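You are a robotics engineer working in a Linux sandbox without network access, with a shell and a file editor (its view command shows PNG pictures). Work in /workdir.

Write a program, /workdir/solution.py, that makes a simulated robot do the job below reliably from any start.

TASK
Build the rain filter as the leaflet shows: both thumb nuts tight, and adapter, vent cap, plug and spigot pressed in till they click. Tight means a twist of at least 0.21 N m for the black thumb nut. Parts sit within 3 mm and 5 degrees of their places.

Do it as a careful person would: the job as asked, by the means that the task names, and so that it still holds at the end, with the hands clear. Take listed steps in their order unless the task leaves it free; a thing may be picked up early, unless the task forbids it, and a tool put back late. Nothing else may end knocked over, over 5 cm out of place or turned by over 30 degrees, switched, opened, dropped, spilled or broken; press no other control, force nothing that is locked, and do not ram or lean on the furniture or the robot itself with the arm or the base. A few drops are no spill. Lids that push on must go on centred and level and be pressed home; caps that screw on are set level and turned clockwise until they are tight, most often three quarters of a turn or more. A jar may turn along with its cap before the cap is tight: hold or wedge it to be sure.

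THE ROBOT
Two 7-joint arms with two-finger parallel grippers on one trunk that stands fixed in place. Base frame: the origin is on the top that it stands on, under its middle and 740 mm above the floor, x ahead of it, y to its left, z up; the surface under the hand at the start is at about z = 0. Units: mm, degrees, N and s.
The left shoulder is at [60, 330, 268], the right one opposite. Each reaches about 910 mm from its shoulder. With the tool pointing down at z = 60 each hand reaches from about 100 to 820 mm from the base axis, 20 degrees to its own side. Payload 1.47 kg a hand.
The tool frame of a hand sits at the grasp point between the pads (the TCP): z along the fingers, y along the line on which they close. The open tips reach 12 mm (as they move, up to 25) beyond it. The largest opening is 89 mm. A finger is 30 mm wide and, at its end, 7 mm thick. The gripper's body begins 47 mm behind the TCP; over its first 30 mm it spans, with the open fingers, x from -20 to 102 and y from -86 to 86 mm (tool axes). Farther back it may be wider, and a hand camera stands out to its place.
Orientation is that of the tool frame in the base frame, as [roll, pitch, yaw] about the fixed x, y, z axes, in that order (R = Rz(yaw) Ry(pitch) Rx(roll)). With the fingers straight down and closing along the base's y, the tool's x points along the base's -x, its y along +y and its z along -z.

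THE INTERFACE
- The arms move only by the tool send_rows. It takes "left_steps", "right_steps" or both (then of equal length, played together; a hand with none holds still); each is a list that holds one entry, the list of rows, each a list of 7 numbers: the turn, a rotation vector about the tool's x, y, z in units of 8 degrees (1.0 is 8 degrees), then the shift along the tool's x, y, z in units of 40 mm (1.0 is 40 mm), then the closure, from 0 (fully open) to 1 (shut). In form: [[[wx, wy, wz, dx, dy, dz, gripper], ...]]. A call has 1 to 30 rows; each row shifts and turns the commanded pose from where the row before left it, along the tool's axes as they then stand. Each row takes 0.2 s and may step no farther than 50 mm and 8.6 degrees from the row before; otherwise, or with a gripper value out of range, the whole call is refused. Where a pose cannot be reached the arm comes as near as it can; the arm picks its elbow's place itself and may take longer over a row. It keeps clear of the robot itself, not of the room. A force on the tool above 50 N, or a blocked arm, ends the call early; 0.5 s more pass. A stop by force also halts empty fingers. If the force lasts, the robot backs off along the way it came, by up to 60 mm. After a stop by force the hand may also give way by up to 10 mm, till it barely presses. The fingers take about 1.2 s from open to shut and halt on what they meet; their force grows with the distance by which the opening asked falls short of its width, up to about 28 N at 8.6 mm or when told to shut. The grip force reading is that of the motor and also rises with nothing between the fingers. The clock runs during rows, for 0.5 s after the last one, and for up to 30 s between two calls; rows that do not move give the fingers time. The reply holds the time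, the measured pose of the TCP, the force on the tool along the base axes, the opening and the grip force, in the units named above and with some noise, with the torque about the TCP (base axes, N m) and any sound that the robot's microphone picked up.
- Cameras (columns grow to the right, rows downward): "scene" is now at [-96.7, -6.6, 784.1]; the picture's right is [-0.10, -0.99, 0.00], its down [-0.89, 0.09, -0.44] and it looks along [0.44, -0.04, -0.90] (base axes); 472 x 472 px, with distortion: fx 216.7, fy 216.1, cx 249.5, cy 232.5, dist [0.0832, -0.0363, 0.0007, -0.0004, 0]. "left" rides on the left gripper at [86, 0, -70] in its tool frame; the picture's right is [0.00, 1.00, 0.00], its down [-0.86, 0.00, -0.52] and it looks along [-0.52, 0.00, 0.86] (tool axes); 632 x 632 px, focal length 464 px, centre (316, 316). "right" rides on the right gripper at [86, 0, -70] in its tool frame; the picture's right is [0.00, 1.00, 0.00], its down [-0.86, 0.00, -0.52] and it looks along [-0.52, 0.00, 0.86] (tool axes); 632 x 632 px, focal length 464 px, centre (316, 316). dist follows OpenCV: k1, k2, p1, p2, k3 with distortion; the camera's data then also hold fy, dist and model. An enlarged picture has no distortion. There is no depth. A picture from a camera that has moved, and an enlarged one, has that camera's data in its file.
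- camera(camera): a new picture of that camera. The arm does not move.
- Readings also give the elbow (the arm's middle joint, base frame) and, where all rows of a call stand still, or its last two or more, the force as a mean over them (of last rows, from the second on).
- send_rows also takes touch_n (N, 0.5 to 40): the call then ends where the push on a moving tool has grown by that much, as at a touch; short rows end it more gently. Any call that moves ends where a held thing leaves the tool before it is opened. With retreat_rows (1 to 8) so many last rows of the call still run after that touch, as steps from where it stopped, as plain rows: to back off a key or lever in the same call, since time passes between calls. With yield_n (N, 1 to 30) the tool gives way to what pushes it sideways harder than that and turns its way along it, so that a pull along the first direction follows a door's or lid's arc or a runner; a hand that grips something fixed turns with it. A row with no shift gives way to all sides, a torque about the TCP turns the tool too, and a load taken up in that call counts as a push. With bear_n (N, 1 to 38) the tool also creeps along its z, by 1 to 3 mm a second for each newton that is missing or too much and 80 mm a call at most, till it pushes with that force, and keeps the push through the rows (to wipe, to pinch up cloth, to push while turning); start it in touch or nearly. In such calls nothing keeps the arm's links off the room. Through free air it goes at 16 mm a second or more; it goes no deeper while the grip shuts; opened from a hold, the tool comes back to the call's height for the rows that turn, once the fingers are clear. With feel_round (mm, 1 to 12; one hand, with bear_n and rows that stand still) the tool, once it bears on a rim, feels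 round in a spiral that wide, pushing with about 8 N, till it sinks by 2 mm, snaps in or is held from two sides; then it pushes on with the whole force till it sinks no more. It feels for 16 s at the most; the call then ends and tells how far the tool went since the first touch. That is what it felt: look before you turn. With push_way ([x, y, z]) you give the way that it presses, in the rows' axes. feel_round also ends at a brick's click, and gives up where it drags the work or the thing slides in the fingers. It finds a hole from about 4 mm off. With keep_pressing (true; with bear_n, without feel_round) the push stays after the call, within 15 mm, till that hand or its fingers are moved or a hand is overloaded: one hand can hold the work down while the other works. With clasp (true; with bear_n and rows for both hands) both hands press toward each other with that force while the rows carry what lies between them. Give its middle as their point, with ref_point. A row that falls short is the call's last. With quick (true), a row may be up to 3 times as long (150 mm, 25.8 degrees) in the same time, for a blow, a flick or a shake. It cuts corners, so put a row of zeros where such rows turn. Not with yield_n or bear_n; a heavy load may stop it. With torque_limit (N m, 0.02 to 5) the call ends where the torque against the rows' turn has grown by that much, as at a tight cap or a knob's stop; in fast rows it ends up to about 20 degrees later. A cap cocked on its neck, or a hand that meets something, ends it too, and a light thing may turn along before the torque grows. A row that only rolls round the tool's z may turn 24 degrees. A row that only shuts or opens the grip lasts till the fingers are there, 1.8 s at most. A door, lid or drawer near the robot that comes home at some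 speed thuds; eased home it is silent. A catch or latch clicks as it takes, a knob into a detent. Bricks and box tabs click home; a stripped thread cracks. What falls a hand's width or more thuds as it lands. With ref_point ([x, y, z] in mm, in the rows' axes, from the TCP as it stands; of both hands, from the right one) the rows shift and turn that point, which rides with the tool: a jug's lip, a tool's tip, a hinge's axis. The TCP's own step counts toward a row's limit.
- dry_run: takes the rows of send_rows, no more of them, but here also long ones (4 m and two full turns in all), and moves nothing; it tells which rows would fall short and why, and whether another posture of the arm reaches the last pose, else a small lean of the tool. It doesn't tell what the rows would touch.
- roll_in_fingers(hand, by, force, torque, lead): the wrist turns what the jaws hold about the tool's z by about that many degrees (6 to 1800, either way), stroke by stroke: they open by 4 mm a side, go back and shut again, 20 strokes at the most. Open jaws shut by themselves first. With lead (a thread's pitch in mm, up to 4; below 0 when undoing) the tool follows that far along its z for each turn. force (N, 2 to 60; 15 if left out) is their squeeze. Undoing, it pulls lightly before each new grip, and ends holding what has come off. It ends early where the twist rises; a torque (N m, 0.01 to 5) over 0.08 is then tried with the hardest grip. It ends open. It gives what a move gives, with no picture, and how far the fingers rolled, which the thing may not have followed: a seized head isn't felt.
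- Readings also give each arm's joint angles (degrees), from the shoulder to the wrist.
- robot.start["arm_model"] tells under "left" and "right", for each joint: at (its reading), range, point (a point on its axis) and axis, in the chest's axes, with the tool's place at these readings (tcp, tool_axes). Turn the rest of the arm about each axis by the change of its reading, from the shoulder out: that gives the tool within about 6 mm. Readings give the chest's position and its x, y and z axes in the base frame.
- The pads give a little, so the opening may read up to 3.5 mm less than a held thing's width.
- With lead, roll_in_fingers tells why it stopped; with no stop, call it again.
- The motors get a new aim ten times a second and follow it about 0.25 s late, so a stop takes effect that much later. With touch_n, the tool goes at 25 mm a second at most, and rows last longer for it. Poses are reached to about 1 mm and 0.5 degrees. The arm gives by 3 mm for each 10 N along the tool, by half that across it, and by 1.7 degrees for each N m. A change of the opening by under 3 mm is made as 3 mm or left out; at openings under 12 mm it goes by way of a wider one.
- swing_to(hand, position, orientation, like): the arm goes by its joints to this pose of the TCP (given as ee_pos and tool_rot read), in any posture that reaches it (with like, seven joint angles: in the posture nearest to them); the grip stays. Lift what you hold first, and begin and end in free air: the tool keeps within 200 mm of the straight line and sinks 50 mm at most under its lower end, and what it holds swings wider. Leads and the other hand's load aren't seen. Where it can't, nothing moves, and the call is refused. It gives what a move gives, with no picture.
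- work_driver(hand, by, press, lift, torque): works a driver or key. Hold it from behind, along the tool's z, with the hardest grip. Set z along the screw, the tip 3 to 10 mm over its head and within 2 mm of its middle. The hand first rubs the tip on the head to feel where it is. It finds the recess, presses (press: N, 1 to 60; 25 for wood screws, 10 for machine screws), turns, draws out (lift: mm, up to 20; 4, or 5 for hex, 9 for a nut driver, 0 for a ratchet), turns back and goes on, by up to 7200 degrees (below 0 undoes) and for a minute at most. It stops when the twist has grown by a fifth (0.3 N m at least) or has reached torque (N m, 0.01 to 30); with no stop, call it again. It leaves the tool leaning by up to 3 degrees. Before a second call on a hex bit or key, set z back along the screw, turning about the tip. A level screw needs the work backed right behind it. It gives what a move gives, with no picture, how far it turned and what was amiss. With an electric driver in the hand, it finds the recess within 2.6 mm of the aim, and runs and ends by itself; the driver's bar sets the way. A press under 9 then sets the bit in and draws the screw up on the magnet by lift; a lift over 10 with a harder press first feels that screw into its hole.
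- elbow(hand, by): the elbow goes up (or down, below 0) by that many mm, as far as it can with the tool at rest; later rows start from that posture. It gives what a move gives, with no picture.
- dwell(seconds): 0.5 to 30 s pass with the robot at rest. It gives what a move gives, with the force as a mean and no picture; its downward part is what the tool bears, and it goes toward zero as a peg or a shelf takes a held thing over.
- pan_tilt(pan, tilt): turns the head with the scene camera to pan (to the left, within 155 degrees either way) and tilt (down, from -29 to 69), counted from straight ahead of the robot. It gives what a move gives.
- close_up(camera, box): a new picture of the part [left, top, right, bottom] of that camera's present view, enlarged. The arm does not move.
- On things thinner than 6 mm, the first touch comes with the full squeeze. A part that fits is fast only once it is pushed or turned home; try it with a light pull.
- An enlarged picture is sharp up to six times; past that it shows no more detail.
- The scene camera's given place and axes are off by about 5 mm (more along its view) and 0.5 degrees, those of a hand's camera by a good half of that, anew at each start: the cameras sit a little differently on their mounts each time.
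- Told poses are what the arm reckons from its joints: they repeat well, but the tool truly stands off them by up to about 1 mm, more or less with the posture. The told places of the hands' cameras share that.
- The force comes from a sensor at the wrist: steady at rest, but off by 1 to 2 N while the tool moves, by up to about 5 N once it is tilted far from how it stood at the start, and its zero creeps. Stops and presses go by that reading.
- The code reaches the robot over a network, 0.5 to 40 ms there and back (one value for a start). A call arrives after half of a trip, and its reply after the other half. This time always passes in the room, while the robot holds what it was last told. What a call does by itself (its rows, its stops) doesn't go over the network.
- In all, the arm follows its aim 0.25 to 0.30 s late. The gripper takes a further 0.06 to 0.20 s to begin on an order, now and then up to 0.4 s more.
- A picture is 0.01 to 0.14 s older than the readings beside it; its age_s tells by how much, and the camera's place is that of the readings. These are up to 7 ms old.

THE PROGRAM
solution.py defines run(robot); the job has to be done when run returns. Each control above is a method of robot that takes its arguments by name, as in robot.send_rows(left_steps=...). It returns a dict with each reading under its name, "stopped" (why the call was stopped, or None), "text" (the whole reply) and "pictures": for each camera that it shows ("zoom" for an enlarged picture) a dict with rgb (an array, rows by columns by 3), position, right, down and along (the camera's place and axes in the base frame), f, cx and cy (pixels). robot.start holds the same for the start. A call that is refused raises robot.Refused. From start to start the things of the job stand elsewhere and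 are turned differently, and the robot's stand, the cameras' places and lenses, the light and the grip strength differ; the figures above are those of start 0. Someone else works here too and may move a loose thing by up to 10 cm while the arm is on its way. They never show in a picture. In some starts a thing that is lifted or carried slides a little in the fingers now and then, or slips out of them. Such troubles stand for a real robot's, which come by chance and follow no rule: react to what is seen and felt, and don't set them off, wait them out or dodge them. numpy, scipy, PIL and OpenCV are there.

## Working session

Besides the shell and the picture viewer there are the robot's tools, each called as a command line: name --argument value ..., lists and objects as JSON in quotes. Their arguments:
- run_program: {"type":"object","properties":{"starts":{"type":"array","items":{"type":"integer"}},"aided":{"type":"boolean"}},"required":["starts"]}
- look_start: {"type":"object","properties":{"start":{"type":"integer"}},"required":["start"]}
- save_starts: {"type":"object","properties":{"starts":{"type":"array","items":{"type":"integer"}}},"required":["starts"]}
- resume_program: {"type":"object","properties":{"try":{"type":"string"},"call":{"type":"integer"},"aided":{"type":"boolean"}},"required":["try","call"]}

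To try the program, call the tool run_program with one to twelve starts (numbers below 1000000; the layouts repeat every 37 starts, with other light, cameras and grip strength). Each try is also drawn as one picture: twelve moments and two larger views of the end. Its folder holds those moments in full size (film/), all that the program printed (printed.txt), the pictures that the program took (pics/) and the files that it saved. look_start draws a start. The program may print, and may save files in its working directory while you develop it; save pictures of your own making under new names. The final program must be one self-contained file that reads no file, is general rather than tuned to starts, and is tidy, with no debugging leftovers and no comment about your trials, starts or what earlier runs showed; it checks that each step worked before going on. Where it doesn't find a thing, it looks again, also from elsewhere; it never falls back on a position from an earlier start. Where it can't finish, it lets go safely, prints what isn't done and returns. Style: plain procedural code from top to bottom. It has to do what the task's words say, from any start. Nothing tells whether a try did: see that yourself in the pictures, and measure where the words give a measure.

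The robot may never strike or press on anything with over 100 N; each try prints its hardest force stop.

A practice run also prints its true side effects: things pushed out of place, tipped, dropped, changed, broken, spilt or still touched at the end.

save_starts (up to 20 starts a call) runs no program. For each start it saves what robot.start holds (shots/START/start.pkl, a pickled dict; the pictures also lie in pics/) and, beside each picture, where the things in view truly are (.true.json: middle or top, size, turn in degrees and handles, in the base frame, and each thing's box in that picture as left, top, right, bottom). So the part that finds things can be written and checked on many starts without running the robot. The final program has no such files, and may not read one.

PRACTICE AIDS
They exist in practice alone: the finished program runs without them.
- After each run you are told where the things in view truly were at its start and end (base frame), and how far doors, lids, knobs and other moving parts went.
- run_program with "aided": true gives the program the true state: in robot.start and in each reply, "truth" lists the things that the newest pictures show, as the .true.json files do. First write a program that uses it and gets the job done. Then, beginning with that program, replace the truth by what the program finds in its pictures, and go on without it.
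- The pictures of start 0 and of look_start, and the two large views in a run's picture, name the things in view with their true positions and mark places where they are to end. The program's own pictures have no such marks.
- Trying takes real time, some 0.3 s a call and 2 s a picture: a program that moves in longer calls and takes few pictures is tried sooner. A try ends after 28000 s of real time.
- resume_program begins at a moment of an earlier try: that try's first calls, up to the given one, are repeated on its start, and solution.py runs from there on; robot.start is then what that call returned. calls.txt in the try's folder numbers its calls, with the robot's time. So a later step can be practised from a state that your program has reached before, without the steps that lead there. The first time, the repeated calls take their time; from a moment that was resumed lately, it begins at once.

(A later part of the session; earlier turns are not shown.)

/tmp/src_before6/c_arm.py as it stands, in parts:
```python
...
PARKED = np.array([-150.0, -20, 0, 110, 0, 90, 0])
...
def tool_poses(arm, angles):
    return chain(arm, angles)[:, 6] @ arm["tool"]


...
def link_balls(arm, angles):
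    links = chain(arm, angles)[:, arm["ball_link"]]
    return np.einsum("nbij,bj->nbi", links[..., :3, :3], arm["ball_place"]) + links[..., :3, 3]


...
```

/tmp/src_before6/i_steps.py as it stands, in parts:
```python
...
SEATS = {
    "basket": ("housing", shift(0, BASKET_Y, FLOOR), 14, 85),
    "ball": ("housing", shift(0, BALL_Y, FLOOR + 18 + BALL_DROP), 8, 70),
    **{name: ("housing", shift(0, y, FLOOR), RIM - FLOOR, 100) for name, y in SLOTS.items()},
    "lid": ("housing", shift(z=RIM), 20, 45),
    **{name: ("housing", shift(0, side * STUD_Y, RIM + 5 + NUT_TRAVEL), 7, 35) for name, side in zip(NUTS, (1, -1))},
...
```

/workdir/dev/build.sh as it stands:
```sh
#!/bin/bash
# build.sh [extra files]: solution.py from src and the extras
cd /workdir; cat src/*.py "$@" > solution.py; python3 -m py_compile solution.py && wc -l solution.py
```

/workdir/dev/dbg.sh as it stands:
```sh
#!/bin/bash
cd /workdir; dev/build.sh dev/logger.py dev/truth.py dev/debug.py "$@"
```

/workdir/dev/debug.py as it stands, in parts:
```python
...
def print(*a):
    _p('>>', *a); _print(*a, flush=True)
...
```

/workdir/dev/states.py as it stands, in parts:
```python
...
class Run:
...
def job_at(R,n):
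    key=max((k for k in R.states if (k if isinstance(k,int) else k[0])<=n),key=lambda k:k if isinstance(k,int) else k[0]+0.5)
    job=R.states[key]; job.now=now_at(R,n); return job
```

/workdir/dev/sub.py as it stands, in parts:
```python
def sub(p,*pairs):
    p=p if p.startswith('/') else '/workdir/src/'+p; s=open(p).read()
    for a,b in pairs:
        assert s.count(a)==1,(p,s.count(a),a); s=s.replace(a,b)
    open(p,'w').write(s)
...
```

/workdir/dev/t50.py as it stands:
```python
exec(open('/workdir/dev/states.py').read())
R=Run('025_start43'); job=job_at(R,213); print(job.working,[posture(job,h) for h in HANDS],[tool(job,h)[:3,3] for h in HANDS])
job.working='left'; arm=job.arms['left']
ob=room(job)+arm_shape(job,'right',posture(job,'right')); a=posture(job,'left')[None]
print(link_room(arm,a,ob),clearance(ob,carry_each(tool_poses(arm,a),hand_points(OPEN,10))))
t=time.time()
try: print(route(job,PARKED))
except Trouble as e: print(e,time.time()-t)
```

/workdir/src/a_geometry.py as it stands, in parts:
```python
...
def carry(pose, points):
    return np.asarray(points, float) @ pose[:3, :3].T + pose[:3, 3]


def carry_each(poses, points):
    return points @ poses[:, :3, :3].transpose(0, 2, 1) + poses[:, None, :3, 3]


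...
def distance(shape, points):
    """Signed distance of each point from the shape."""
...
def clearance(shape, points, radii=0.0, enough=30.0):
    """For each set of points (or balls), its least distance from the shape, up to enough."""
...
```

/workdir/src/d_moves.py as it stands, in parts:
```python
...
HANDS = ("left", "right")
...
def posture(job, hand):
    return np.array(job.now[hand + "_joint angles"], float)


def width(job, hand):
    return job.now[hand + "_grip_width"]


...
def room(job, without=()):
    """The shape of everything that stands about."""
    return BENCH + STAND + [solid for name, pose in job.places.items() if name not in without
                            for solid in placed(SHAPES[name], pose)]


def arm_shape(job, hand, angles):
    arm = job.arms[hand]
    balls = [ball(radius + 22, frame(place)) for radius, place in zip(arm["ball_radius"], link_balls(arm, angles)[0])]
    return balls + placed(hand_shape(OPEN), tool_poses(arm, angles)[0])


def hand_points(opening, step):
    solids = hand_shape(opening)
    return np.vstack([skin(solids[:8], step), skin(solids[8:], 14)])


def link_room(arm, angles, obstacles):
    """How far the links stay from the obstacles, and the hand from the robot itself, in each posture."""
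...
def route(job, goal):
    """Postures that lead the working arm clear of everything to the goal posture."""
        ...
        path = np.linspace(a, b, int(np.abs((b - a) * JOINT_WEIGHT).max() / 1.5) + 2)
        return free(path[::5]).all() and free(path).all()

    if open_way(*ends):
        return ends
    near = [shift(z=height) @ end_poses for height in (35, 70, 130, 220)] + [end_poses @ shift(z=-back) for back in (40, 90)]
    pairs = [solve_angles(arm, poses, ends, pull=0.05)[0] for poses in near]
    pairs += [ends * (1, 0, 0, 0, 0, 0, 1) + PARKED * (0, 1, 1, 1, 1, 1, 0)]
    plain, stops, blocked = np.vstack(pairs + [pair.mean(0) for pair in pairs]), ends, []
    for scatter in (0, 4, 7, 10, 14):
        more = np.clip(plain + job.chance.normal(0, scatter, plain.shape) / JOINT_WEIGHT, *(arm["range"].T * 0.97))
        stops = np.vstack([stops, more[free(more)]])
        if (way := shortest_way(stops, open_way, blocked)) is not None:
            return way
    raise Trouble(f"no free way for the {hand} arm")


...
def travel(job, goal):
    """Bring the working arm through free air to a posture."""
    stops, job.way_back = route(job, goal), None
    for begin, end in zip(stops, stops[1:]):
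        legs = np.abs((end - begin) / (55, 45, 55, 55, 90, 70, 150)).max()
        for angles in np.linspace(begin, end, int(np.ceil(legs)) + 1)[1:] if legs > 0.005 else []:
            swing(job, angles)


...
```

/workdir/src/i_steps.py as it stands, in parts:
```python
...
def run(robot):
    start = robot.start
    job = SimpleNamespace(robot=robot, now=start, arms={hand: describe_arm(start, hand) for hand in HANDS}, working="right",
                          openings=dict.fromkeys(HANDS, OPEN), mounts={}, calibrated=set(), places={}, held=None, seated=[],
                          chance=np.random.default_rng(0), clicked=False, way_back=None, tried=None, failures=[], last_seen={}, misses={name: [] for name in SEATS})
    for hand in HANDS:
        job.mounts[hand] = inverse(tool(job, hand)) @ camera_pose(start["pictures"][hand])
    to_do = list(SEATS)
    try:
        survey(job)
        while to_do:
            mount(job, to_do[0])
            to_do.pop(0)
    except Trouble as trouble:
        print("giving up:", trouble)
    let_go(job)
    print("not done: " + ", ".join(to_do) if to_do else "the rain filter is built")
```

```bash
cd /workdir && dev/dbg.sh && cat dev/states.py && OMP_NUM_THREADS=1 python dev/t50.py; python dev/calls.py 025_start43 195 216
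```

```text
1871 solution.py
exec(open('/workdir/dev/data.py').read())
np.set_printoptions(precision=1,suppress=True,linewidth=170)
def read_states(run):
    out={}
    with open(f'/workdir/runs/{run}/states.pkl','rb') as f:
        while True:
            try: n,tag,d=pickle.load(f)
            except EOFError: return out
            if 'neighbours' in d['places']: d['places'].setdefault('verge',d['places']['neighbours'])
            out[(n+1) if tag=='look' else (n,tag)]=SimpleNamespace(**d)
class Run:
    def __init__(s,run):
        s.run=run; s.states=read_states(run); s.log=read_log(run)
        fs=sorted(f for f in glob.glob(f'/workdir/runs/{run}/pics/*.png') if not os.path.basename(f).startswith('000_')); fs.sort(key=lambda f:int(os.path.basename(f).split('_')[0]))
        s.files=dict(zip([n for n,name,a,r in s.log if name=='camera'],fs)); s.truth={n:r.get('truth',[]) for n,name,a,r in s.log}
    def at(s,n):
        job=s.states[n]; job.clicked=False; shot=shot_of(s.files[n])
        job.robot=SimpleNamespace(camera=lambda camera:{'pictures':{camera:shot}},truth=s.truth[n])
        p=look(job); p.shot=shot; return job,p
def true_of(job,name,near=None):
    c=[t for t in job.robot.truth if TRUE.get(t['name'])==(name if name not in NUTS else 'first nut')]
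    return min(c,key=lambda t:np.linalg.norm(np.array(t['centre'])-(0 if near is None else near))) if c else None
def now_at(R,n):
    return [r for k,name,a,r in R.log if k<=n and 'left_ee_pos' in r and name!='camera'][-1]
def job_at(R,n):
    key=max((k for k in R.states if (k if isinstance(k,int) else k[0])<=n),key=lambda k:k if isinstance(k,int) else k[0]+0.5)
    job=R.states[key]; job.now=now_at(R,n); return job
left [array([  96.1,   12. ,    0.1,  101.9,  -12.5,   82.8, -121.5]), array([-144.7,  -20.2,   -4.1,  110.1,   -1.3,   89.9,    1.4])] [array([  60.8, -133.6,  222.7]), array([-257.7, -514.4,  391.8])]
[15.9] [30.]
no free way for the left arm 1.0273232460021973
195 284 l 1r [0. 0. 0.] [0. 0. 0.] g51  | [ 120.5 -102.6   88.5] F [-0.4  0.2  0.2] T [-0.03, -0.09, -0.02] w 52.1 0.0  
196 camera
197 285 l 3r [-0.  -0.2  0. ] [-1.6 -0.7 34.8] g51  | [ 120.6 -101.2   53.8] F [-0.3 -0.2 -0.2] T [0.02, -0.06, -0.01] w 52.1 0.1  
198 camera
199 288 l 9r [0.  0.  0.2] [-0.1 -0.1 25.2] g51 {'touch_n': 5.0} | [ 120.9 -100.8   28.3] F [-0.1  0.  -0.1] T [-0.01, -0.01, 0.0] w 52.1 0.2  
200 289 l 1r [0. 0. 0.] [0. 0. 0.] g20  | [ 120.9 -100.7   28.3] F [-0.   0.1  0.2] T [0.01, -0.03, -0.01] w 29.5 24.0  
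201 camera
202 290 l 5r [0. 0. 0.] [  0.  -0. -70.] g20  | [ 121.1 -101.2   98.2] F [-0.9  0.2 -0.3] T [-0.03, -0.14, -0.02] w 29.5 25.1  
203 292 l swing_to  | [144.7 -95.  119.9] F [-0.3  0.2 -0.3] T [-0.03, -0.04, -0.02] w 29.5 24.5  
204 292 l 1r [0. 0. 0.] [0. 0. 0.] g41  | [144.7 -95.  119.9] F [-0.3  0.1 -0.1] T [0.02, -0.03, -0.02] w 41.5 0.1  
205 295 l 10r [0. 0. 0.] [0. 0. 0.] g41  | [144.7 -95.  119.9] F [-0.4  0.1 -0. ] T [0.0, -0.07, -0.02] w 41.5 0.1  
206 298 l swing_to  | [182.7 -56.6 234.7] F [-0.8 -0.7  0.1] T [0.1, -0.11, -0.01] w 41.5 0.1  
207 300 l 1r [0. 0. 0.] [0. 0. 0.] g89  | [182.7 -56.7 234.6] F [-0.8 -0.6 -0.1] T [0.07, -0.14, 0.0] w 88.3 0.1  
208 camera
209 303 l swing_to  | [205.8  -4.4 284.6] F [ 0.6  1.4 -1.4] T [0.06, -0.1, -0.1] w 88.3 0.1  
210 304 l swing_to  | [  60.8 -133.9  222.8] F [ 0.4  0.7 -0.3] T [-0.08, 0.03, -0.01] w 88.3 0.1  
211 305 l 1r [0. 0. 0.] [0. 0. 0.] g89  | [  60.7 -133.6  222.7] F [ 0.1  0.5 -0.5] T [-0.02, -0.03, -0.02] w 88.3 0.1  
212 camera
213 315 l 1r [0. 0. 0.] [0. 0. 0.] g51  | [  60.8 -133.6  222.7] F [ 0.   0.4 -0.5] T [-0.03, 0.01, -0.02] w 51.1 0.1  
```

```bash
cd /workdir && cat > dev/t51.py <<'E'
exec(open('/workdir/dev/states.py').read())
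R=Run('025_start43'); job=job_at(R,213)
job.working='left'; arm=job.arms['left']
ob=room(job)+arm_shape(job,'right',posture(job,'right')); a=posture(job,'left')
print(job.held, list(job.places))
path=np.linspace(a,PARKED,30)
pts=hand_points(width(job,'left'),10)
print(link_room(arm,path,ob)); print(clearance(ob,carry_each(tool_poses(arm,path),pts)))
print(tool_poses(arm,path)[:,:3,3].T)
print([posture(job,h) for h in HANDS])
for n,name,ar,r in R.log:
    if 200<n<230 and name!='camera': print(n,name,r.get('left_joint angles'),r.get('right_joint angles'))
E
OMP_NUM_THREADS=1 python dev/t51.py; grep -n "free way" runs/025_start43/*.txt | head
```

```text
None ['housing', 'lid', 'rack', 'board', 'leaflet', 'stand', 'neighbours', 'verge', 'plug', 'spigot', 'second nut', 'adapter', 'vent cap', 'basket', 'weir plate', 'fine screen', 'first nut']
[15.9 -8.3  8.5 30.  30.  30.  30.  30.  30.  30.  30.  30.  30.  30.  30.  30.  30.  30.  30.  30.  30.  30.  30.  30.  30.  30.  30.  30.  30.  30. ]
[30.  11.8 30.  30.  30.  30.  30.  30.  30.  30.  30.  30.  30.  30.  30.  30.  30.  30.  30.  30.  30.  30.  30.  30.  30.  30.  30.  30.  30.  30. ]
[[  60.9  127.6  192.3  253.5  309.9  360.4  404.   439.8  467.1  485.5  494.7  494.6  485.3  467.3  440.9  407.   366.4  320.   269.   214.6  157.9  100.3   42.9
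   -13.   -66.1 -115.6 -160.3 -199.5 -232.4 -258.6]
 [-133.7 -126.5 -109.8  -83.9  -49.5   -7.5   41.2   95.3  153.7  215.1  278.1  341.3  403.3  462.8  518.7  569.7  614.8  653.2  684.1  707.1  721.8  728.1  725.9
   715.5  697.4  672.   640.   602.3  559.9  513.7]
 [ 222.7  229.5  236.3  243.   249.6  256.2  262.7  269.1  275.4  281.7  288.   294.1  300.2  306.3  312.2  318.1  323.9  329.6  335.2  340.8  346.3  351.7  357.1
   362.3  367.5  372.6  377.6  382.5  387.3  392.1]]
[array([  96.1,   12. ,    0.1,  101.9,  -12.5,   82.8, -121.5]), array([-144.7,  -20.2,   -4.1,  110.1,   -1.3,   89.9,    1.4])]
202 send_rows [78.9, 5.0, 3.0, 134.5, -0.4, 40.5, 7.1] [-144.7, -20.2, -4.0, 110.1, -1.3, 89.9, 1.4]
203 swing_to [77.0, 2.1, 1.8, 133.8, -0.1, 44.1, 5.9] [-144.7, -20.1, -4.0, 110.1, -1.3, 89.9, 1.4]
204 send_rows [77.0, 2.1, 1.8, 133.8, -0.1, 44.1, 5.9] [-144.7, -20.1, -4.0, 110.1, -1.3, 89.9, 1.4]
205 send_rows [77.0, 2.1, 1.7, 133.8, -0.1, 44.1, 5.9] [-144.7, -20.1, -4.0, 110.1, -1.3, 89.9, 1.4]
206 swing_to [63.2, -17.5, -0.3, 137.0, 24.3, 56.1, -85.2] [-144.7, -20.2, -4.0, 110.1, -1.3, 89.9, 1.4]
207 send_rows [63.2, -17.5, -0.3, 137.0, 24.3, 56.1, -85.2] [-144.7, -20.1, -4.0, 110.1, -1.3, 89.9, 1.4]
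209 swing_to [100.0, 13.0, -7.1, 107.5, -39.7, 113.7, -124.0] [-144.7, -20.2, -4.0, 110.1, -1.3, 89.9, 1.4]
210 swing_to [96.1, 12.0, 0.1, 101.9, -12.4, 82.8, -121.5] [-144.7, -20.1, -4.1, 110.1, -1.3, 89.9, 1.4]
211 send_rows [96.1, 12.0, 0.1, 101.9, -12.5, 82.8, -121.5] [-144.7, -20.2, -4.1, 110.1, -1.3, 89.9, 1.4]
213 send_rows [96.1, 12.0, 0.1, 101.9, -12.5, 82.8, -121.5] [-144.7, -20.2, -4.1, 110.1, -1.3, 89.9, 1.4]
runs/025_start43/debug.txt:69:[213 315s]   !! take: no free way for the left arm
runs/025_start43/debug.txt:70:[213 315s] failed second nut Trouble('no free way for the left arm')
runs/025_start43/debug.txt:73:[213 315s]   !! take: no free way for the left arm
runs/025_start43/debug.txt:74:[213 315s] failed adapter Trouble('no free way for the left arm')
runs/025_start43/debug.txt:77:[213 315s]   !! take: no free way for the left arm
runs/025_start43/debug.txt:78:[213 315s] failed vent cap Trouble('no free way for the left arm')
```

```bash
cd /workdir && cat >> dev/t51.py <<'E'
for q in path[:3]:
    balls=link_balls(arm,q[None]); 
    for s_i,s in enumerate(ob):
        d=distance([s],balls[0])-arm['ball_radius']
        d[arm['ball_link']==0]=99
        if d.min()<20: print('link',s_i,s['at'][:3,3],s['half'],d.min(),arm['ball_link'][d.argmin()],balls[0][d.argmin()])
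        d=distance([s],carry(tool_poses(arm,q)[0],pts))
        if d.min()<20: print('hand',s_i,s['at'][:3,3],s['half'],d.min())
    print('--')
print(len(room(job)))
E
OMP_NUM_THREADS=1 python dev/t51.py | tail -20; sed -n 55,72p runs/025_start43/debug.txt
```

```text
207 send_rows [63.2, -17.5, -0.3, 137.0, 24.3, 56.1, -85.2] [-144.7, -20.1, -4.0, 110.1, -1.3, 89.9, 1.4]
209 swing_to [100.0, 13.0, -7.1, 107.5, -39.7, 113.7, -124.0] [-144.7, -20.2, -4.0, 110.1, -1.3, 89.9, 1.4]
210 swing_to [96.1, 12.0, 0.1, 101.9, -12.4, 82.8, -121.5] [-144.7, -20.1, -4.1, 110.1, -1.3, 89.9, 1.4]
211 send_rows [96.1, 12.0, 0.1, 101.9, -12.5, 82.8, -121.5] [-144.7, -20.2, -4.1, 110.1, -1.3, 89.9, 1.4]
213 send_rows [96.1, 12.0, 0.1, 101.9, -12.5, 82.8, -121.5] [-144.7, -20.2, -4.1, 110.1, -1.3, 89.9, 1.4]
link 98 [  63.8 -237.2  559.4] [66. 66. 66.] 15.904742616458194 5 [  -1.  -198.3  461.2]
--
link 93 [ 102.4 -300.   408.8] [69. 69. 69.] 6.167500026857553 5 [  84.6 -187.5  436.2]
hand 93 [ 102.4 -300.   408.8] [69. 69. 69.] 11.762392649179915
link 94 [ 113.6 -292.   446.3] [68. 68. 68.] -6.090942032967064 5 [  77.7 -197.2  469.1]
hand 94 [ 113.6 -292.   446.3] [68. 68. 68.] 14.726604150961293
link 95 [ 109.2 -293.6  484.6] [68. 68. 68.] -7.38345355090955 5 [  77.7 -197.2  469.1]
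link 96 [ 104.8 -295.3  522.9] [68. 68. 68.] 5.055910686739068 5 [  77.7 -197.2  469.1]
link 98 [  63.8 -237.2  559.4] [66. 66. 66.] -8.251569362602353 5 [  77.7 -197.2  469.1]
--
link 94 [ 113.6 -292.   446.3] [68. 68. 68.] 9.105509031348134 5 [ 154.7 -184.5  476.9]
link 95 [ 109.2 -293.6  484.6] [68. 68. 68.] 8.51719934677051 5 [ 154.7 -184.5  476.9]
link 96 [ 104.8 -295.3  522.9] [68. 68. 68.] 19.927572898601113 5 [ 154.7 -184.5  476.9]
--
84
[179 262s]   feel short 0.1 F [-0.2  0.1  0.4] 
[182 265s]   took w=6.0 at [365.9 141.8 114. ] err [-0.1 -0.2  0. ] tilt 1/0
[192 278s] DROP fine screen from [338.1 -83.3 170.9] to ([489.0, -35.0, 3.0], 90, 157.0)
[192 278s]   find fine screen n=2 0.50 1.3s at [488.6 -36.7   3. ] err [-0.4 -1.7  0. ] tilt 90/90
[192 278s] == MOUNT first nut
[192 278s]   plan first nut left lean 0 span 29.4 open 51 cost 2.0 staged False 0.2s
[196 284s]   find first nut n=1 0.64 0.1s at [ 120.8 -101.     8. ] err [-0.2  0.  -0. ] tilt 0/0
[198 285s]   find first nut n=2 0.62 0.3s at [ 120.7 -101.     8. ] err [-0.3 -0.  -0. ] tilt 0/0
[199 288s]   feel short -0.3 F [-0.1  0.  -0.1] 
[202 290s]   took w=29.5 at [ 121.1 -101.3   78. ] err [ 0.1 -0.3 -0. ] tilt 0/0
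[212 305s] DROP first nut from [144.7 -95.1  91.7] to ([146.0, -93.0, 8.0], 0, 6.0)
[212 305s]   find first nut n=2 0.43 7.5s at [143.9 -93.    8. ] err [-2.1  0.  -0. ] tilt 0/0
[212 305s] == MOUNT second nut
[212 305s]   plan second nut left lean 12 span 29.4 open 51 cost 5.9 staged False 1.3s
[213 315s]   !! take: no free way for the left arm
[213 315s] failed second nut Trouble('no free way for the left arm')
[213 315s] == MOUNT adapter
[213 315s]   plan adapter right lean 0 span 57.8 open 80 cost 3.3 staged False 0.2s
```

```bash
cd /workdir && cat > /tmp/e.py <<'E'
exec(open('dev/sub.py').read())
sub('src/d_moves.py',
("""    plain, stops, blocked = np.vstack(pairs + [pair.mean(0) for pair in pairs]), ends, []
""","""    plain, stops, blocked = np.vstack(pairs + [pair.mean(0) for pair in pairs] + job.trails[hand][-8:]), ends, []
"""),
("""    \"\"\"Postures that lead the working arm clear of everything to the goal posture.\"\"\"""",
"""    \"\"\"Postures that lead the working arm clear of everything to the goal posture, if need be the way it came.\"\"\""""),
("""    stops, job.way_back = route(job, goal), None
""","""    stops, job.way_back = route(job, goal), None
    job.trails[job.working] += list(stops[:-1])
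"""))
sub('src/i_steps.py',("misses={name: [] for name in SEATS})","misses={name: [] for name in SEATS},\n                          trails={hand: [] for hand in HANDS})"))
sub('dev/states.py',("            if 'neighbours' in","            d.setdefault('trails',{'left':[],'right':[]})\n            if 'neighbours' in"))
E
python /tmp/e.py; dev/dbg.sh; cat dev/debug.py; cat >> dev/t50.py <<'E'
job.trails['left']=[np.array(r['left_joint angles']) for n,name,a,r in R.log if 200<n<210 and name=='swing_to']
t=time.time()
try: print(route(job,PARKED),time.time()-t)
except Trouble as e: print(e,time.time()-t)
E
OMP_NUM_THREADS=1 python dev/t50.py
```

```text
1871 solution.py

import time as _time, copy as _copy, os as _os, traceback as _tb
np.set_printoptions(precision=1, suppress=True, linewidth=160)
_J = [None]
def _p(*a):
    j = _J[0]
    _print(f"[{j.robot.n} {j.now['time_s']:.0f}s]" if j else '', *a, flush=True, file=_dbg)
import builtins as _b
_print, _dbg = _b.print, open('debug.txt', 'w')
def print(*a):
    _p('>>', *a); _print(*a, flush=True)
def _true(job, name, near):
    best = None
    for t in job.robot.truth:
        if TRUE.get(t['name']) == (name if name not in NUTS else 'first nut'):
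            d = np.linalg.norm(np.array(t['centre']) - near)
            if best is None or d < best[0]: best = (d, t)
def _err(job, name, pose):
    if name not in MID: return ''
    c = carry(pose, [0, 0, MID[name]]); t = _true(job, name, c)
    if not t: return f'at {c}'
    return f"at {c} err {c - np.array(t['centre'])} tilt {np.degrees(np.arccos(np.clip(pose[2,2],-1,1))):.0f}/{t['tilt']:.0f}"
def _wrap(fname, after=None, before=None):
    f = globals()[fname]
    def g(*a, **k):
        if hasattr(a[0], 'robot'): _J[0] = a[0]
        if before: before(*a, **k)
        t = _time.process_time()
        try: r = f(*a, **k)
        except Trouble as e:
            _p(f'  !! {fname}: {e}'); raise
        if after: after(r, _time.process_time() - t, *a, **k)
        return r
    globals()[fname] = g
def _dump(job, tag):
    d = {k: v for k, v in vars(job).items() if k not in ('robot',)}
    d['now'] = {k: v for k, v in job.now.items() if k != 'pictures'}
    _pickle.dump((job.robot.n, tag, d), _states); _states.flush()
_states = open('states.pkl', 'wb')
_wrap('find_part', lambda r, t, job, name, pics, *a: _p(f'  find {name} n={len(pics)} {job.score:.2f} {t:.1f}s', _err(job, name, job.places[name]) if r else 'NONE'))
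_wrap('find_fixture', lambda r, t, job, name, *a: _p(f'  fixture {name} {job.score:.2f} {t:.1f}s', (job.places[name][:3, 3], round(heading(job.places[name][:3, 0]), 1)) if r else 'NONE'))
_wrap('calibrate', lambda r, t, job: _p('  calibrated', job.working, job.working in job.calibrated, job.mounts[job.working][:3, 3]))
_wrap('mount', None, lambda job, name: (_p('== MOUNT', name), _dump(job, name)))
_wrap('look', None, lambda job: _dump(job, 'look'))
_wrap('plan_fetch', lambda r, t, job, name: _p(f'  plan {r[0]} {r[1].take.hand} lean {r[1].grip.lean} span {r[1].grip.span} open {r[1].take.opening:.0f} cost {r[1].cost:.1f} staged {r[2] is not None} {t:.1f}s'))
_wrap('take', lambda r, t, job, name, plan: _p(f'  took w={width(job, job.working)}', _err(job, name, tool(job, job.working) @ job.held.pose)))
_wrap('check_hold', lambda r, t, job, pic: _p(f'  hold {job.score}', _err(job, job.held.name, tool(job, job.working) @ job.held.pose)))
_wrap('check_housing', lambda r, t, job, pic: _p(f'  housing {job.score:.2f}', job.places['housing'][:3, 3], f"{heading(job.places['housing'][:3, 0]):.2f}"))
_wrap('feel_toward', lambda r, t, job, *a, **k: _p(f'  feel short {r:.1f} F', force(job, job.working), job.now.get('heard') or ''))
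_wrap('check_seat', lambda r, t, job, name, *a: _p('  seat', np.round(job.score, 2), _err(job, name, job.places[name])))
_wrap('push_home', lambda r, t, job, way, unl, far: _p(f'  PUSH clicked {job.clicked} F', force(job, job.working) - unl, job.now['stopped'] or ''))
_wrap('put'); _wrap('press'); _wrap('screw'); _wrap('search', None, lambda job, name: _p('  search', name))
_run = run
def run(robot):
    try: _run(Logged(robot))
    except Exception: print(_tb.format_exc()); raise
    _p('END')
left [array([  96.1,   12. ,    0.1,  101.9,  -12.5,   82.8, -121.5]), array([-144.7,  -20.2,   -4.1,  110.1,   -1.3,   89.9,    1.4])] [array([  60.8, -133.6,  222.7]), array([-257.7, -514.4,  391.8])]
[15.9] [30.]
no free way for the left arm 1.0766851902008057Traceback (most recent call last):
  File "/tmp/e.py", line 2, in <module>
    sub('src/d_moves.py',
    ~~~^^^^^^^^^^^^^^^^^^
    ("""    plain, stops, blocked = np.vstack(pairs + [pair.mean(0) for pair in pairs]), ends, []
    ^^^^^^^^^^^^^^^^^^^^^^^^^^^^^^^^^^^^^^^^^^^^^^^^^^^^^^^^^^^^^^^^^^^^^^^^^^^^^^^^^^^^^^^^^^^^^
    ...<6 lines>...
        job.trails[job.working] += list(stops[:-1])
        ^^^^^^^^^^^^^^^^^^^^^^^^^^^^^^^^^^^^^^^^^^^
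    """))
    ^^^^^
  File "<string>", line 2, in sub
FileNotFoundError: [Errno 2] No such file or directory: '/workdir/src/src/d_moves.py'
Traceback (most recent call last):
  File "/workdir/dev/t50.py", line 9, in <module>
    job.trails['left']=[np.array(r['left_joint angles']) for n,name,a,r in R.log if 200<n<210 and name=='swing_to']
    ^^^^^^^^^^
AttributeError: 'types.SimpleNamespace' object has no attribute 'trails'
```

```bash
cd /workdir && sed -i "s#sub('src/#sub('#; s#sub('dev/states.py'#sub('../dev/states.py'#" /tmp/e.py && python /tmp/e.py; dev/dbg.sh; OMP_NUM_THREADS=1 python dev/t50.py
```

```text
1873 solution.py
left [array([  96.1,   12. ,    0.1,  101.9,  -12.5,   82.8, -121.5]), array([-144.7,  -20.2,   -4.1,  110.1,   -1.3,   89.9,    1.4])] [array([  60.8, -133.6,  222.7]), array([-257.7, -514.4,  391.8])]
[15.9] [30.]
no free way for the left arm 0.9472880363464355
[[  96.1   12.     0.1  101.9  -12.5   82.8 -121.5]
 [ 100.    13.    -7.1  107.5  -39.7  113.7 -124. ]
 [-150.   -20.     0.   110.     0.    90.     0. ]] 0.3559722900390625
```

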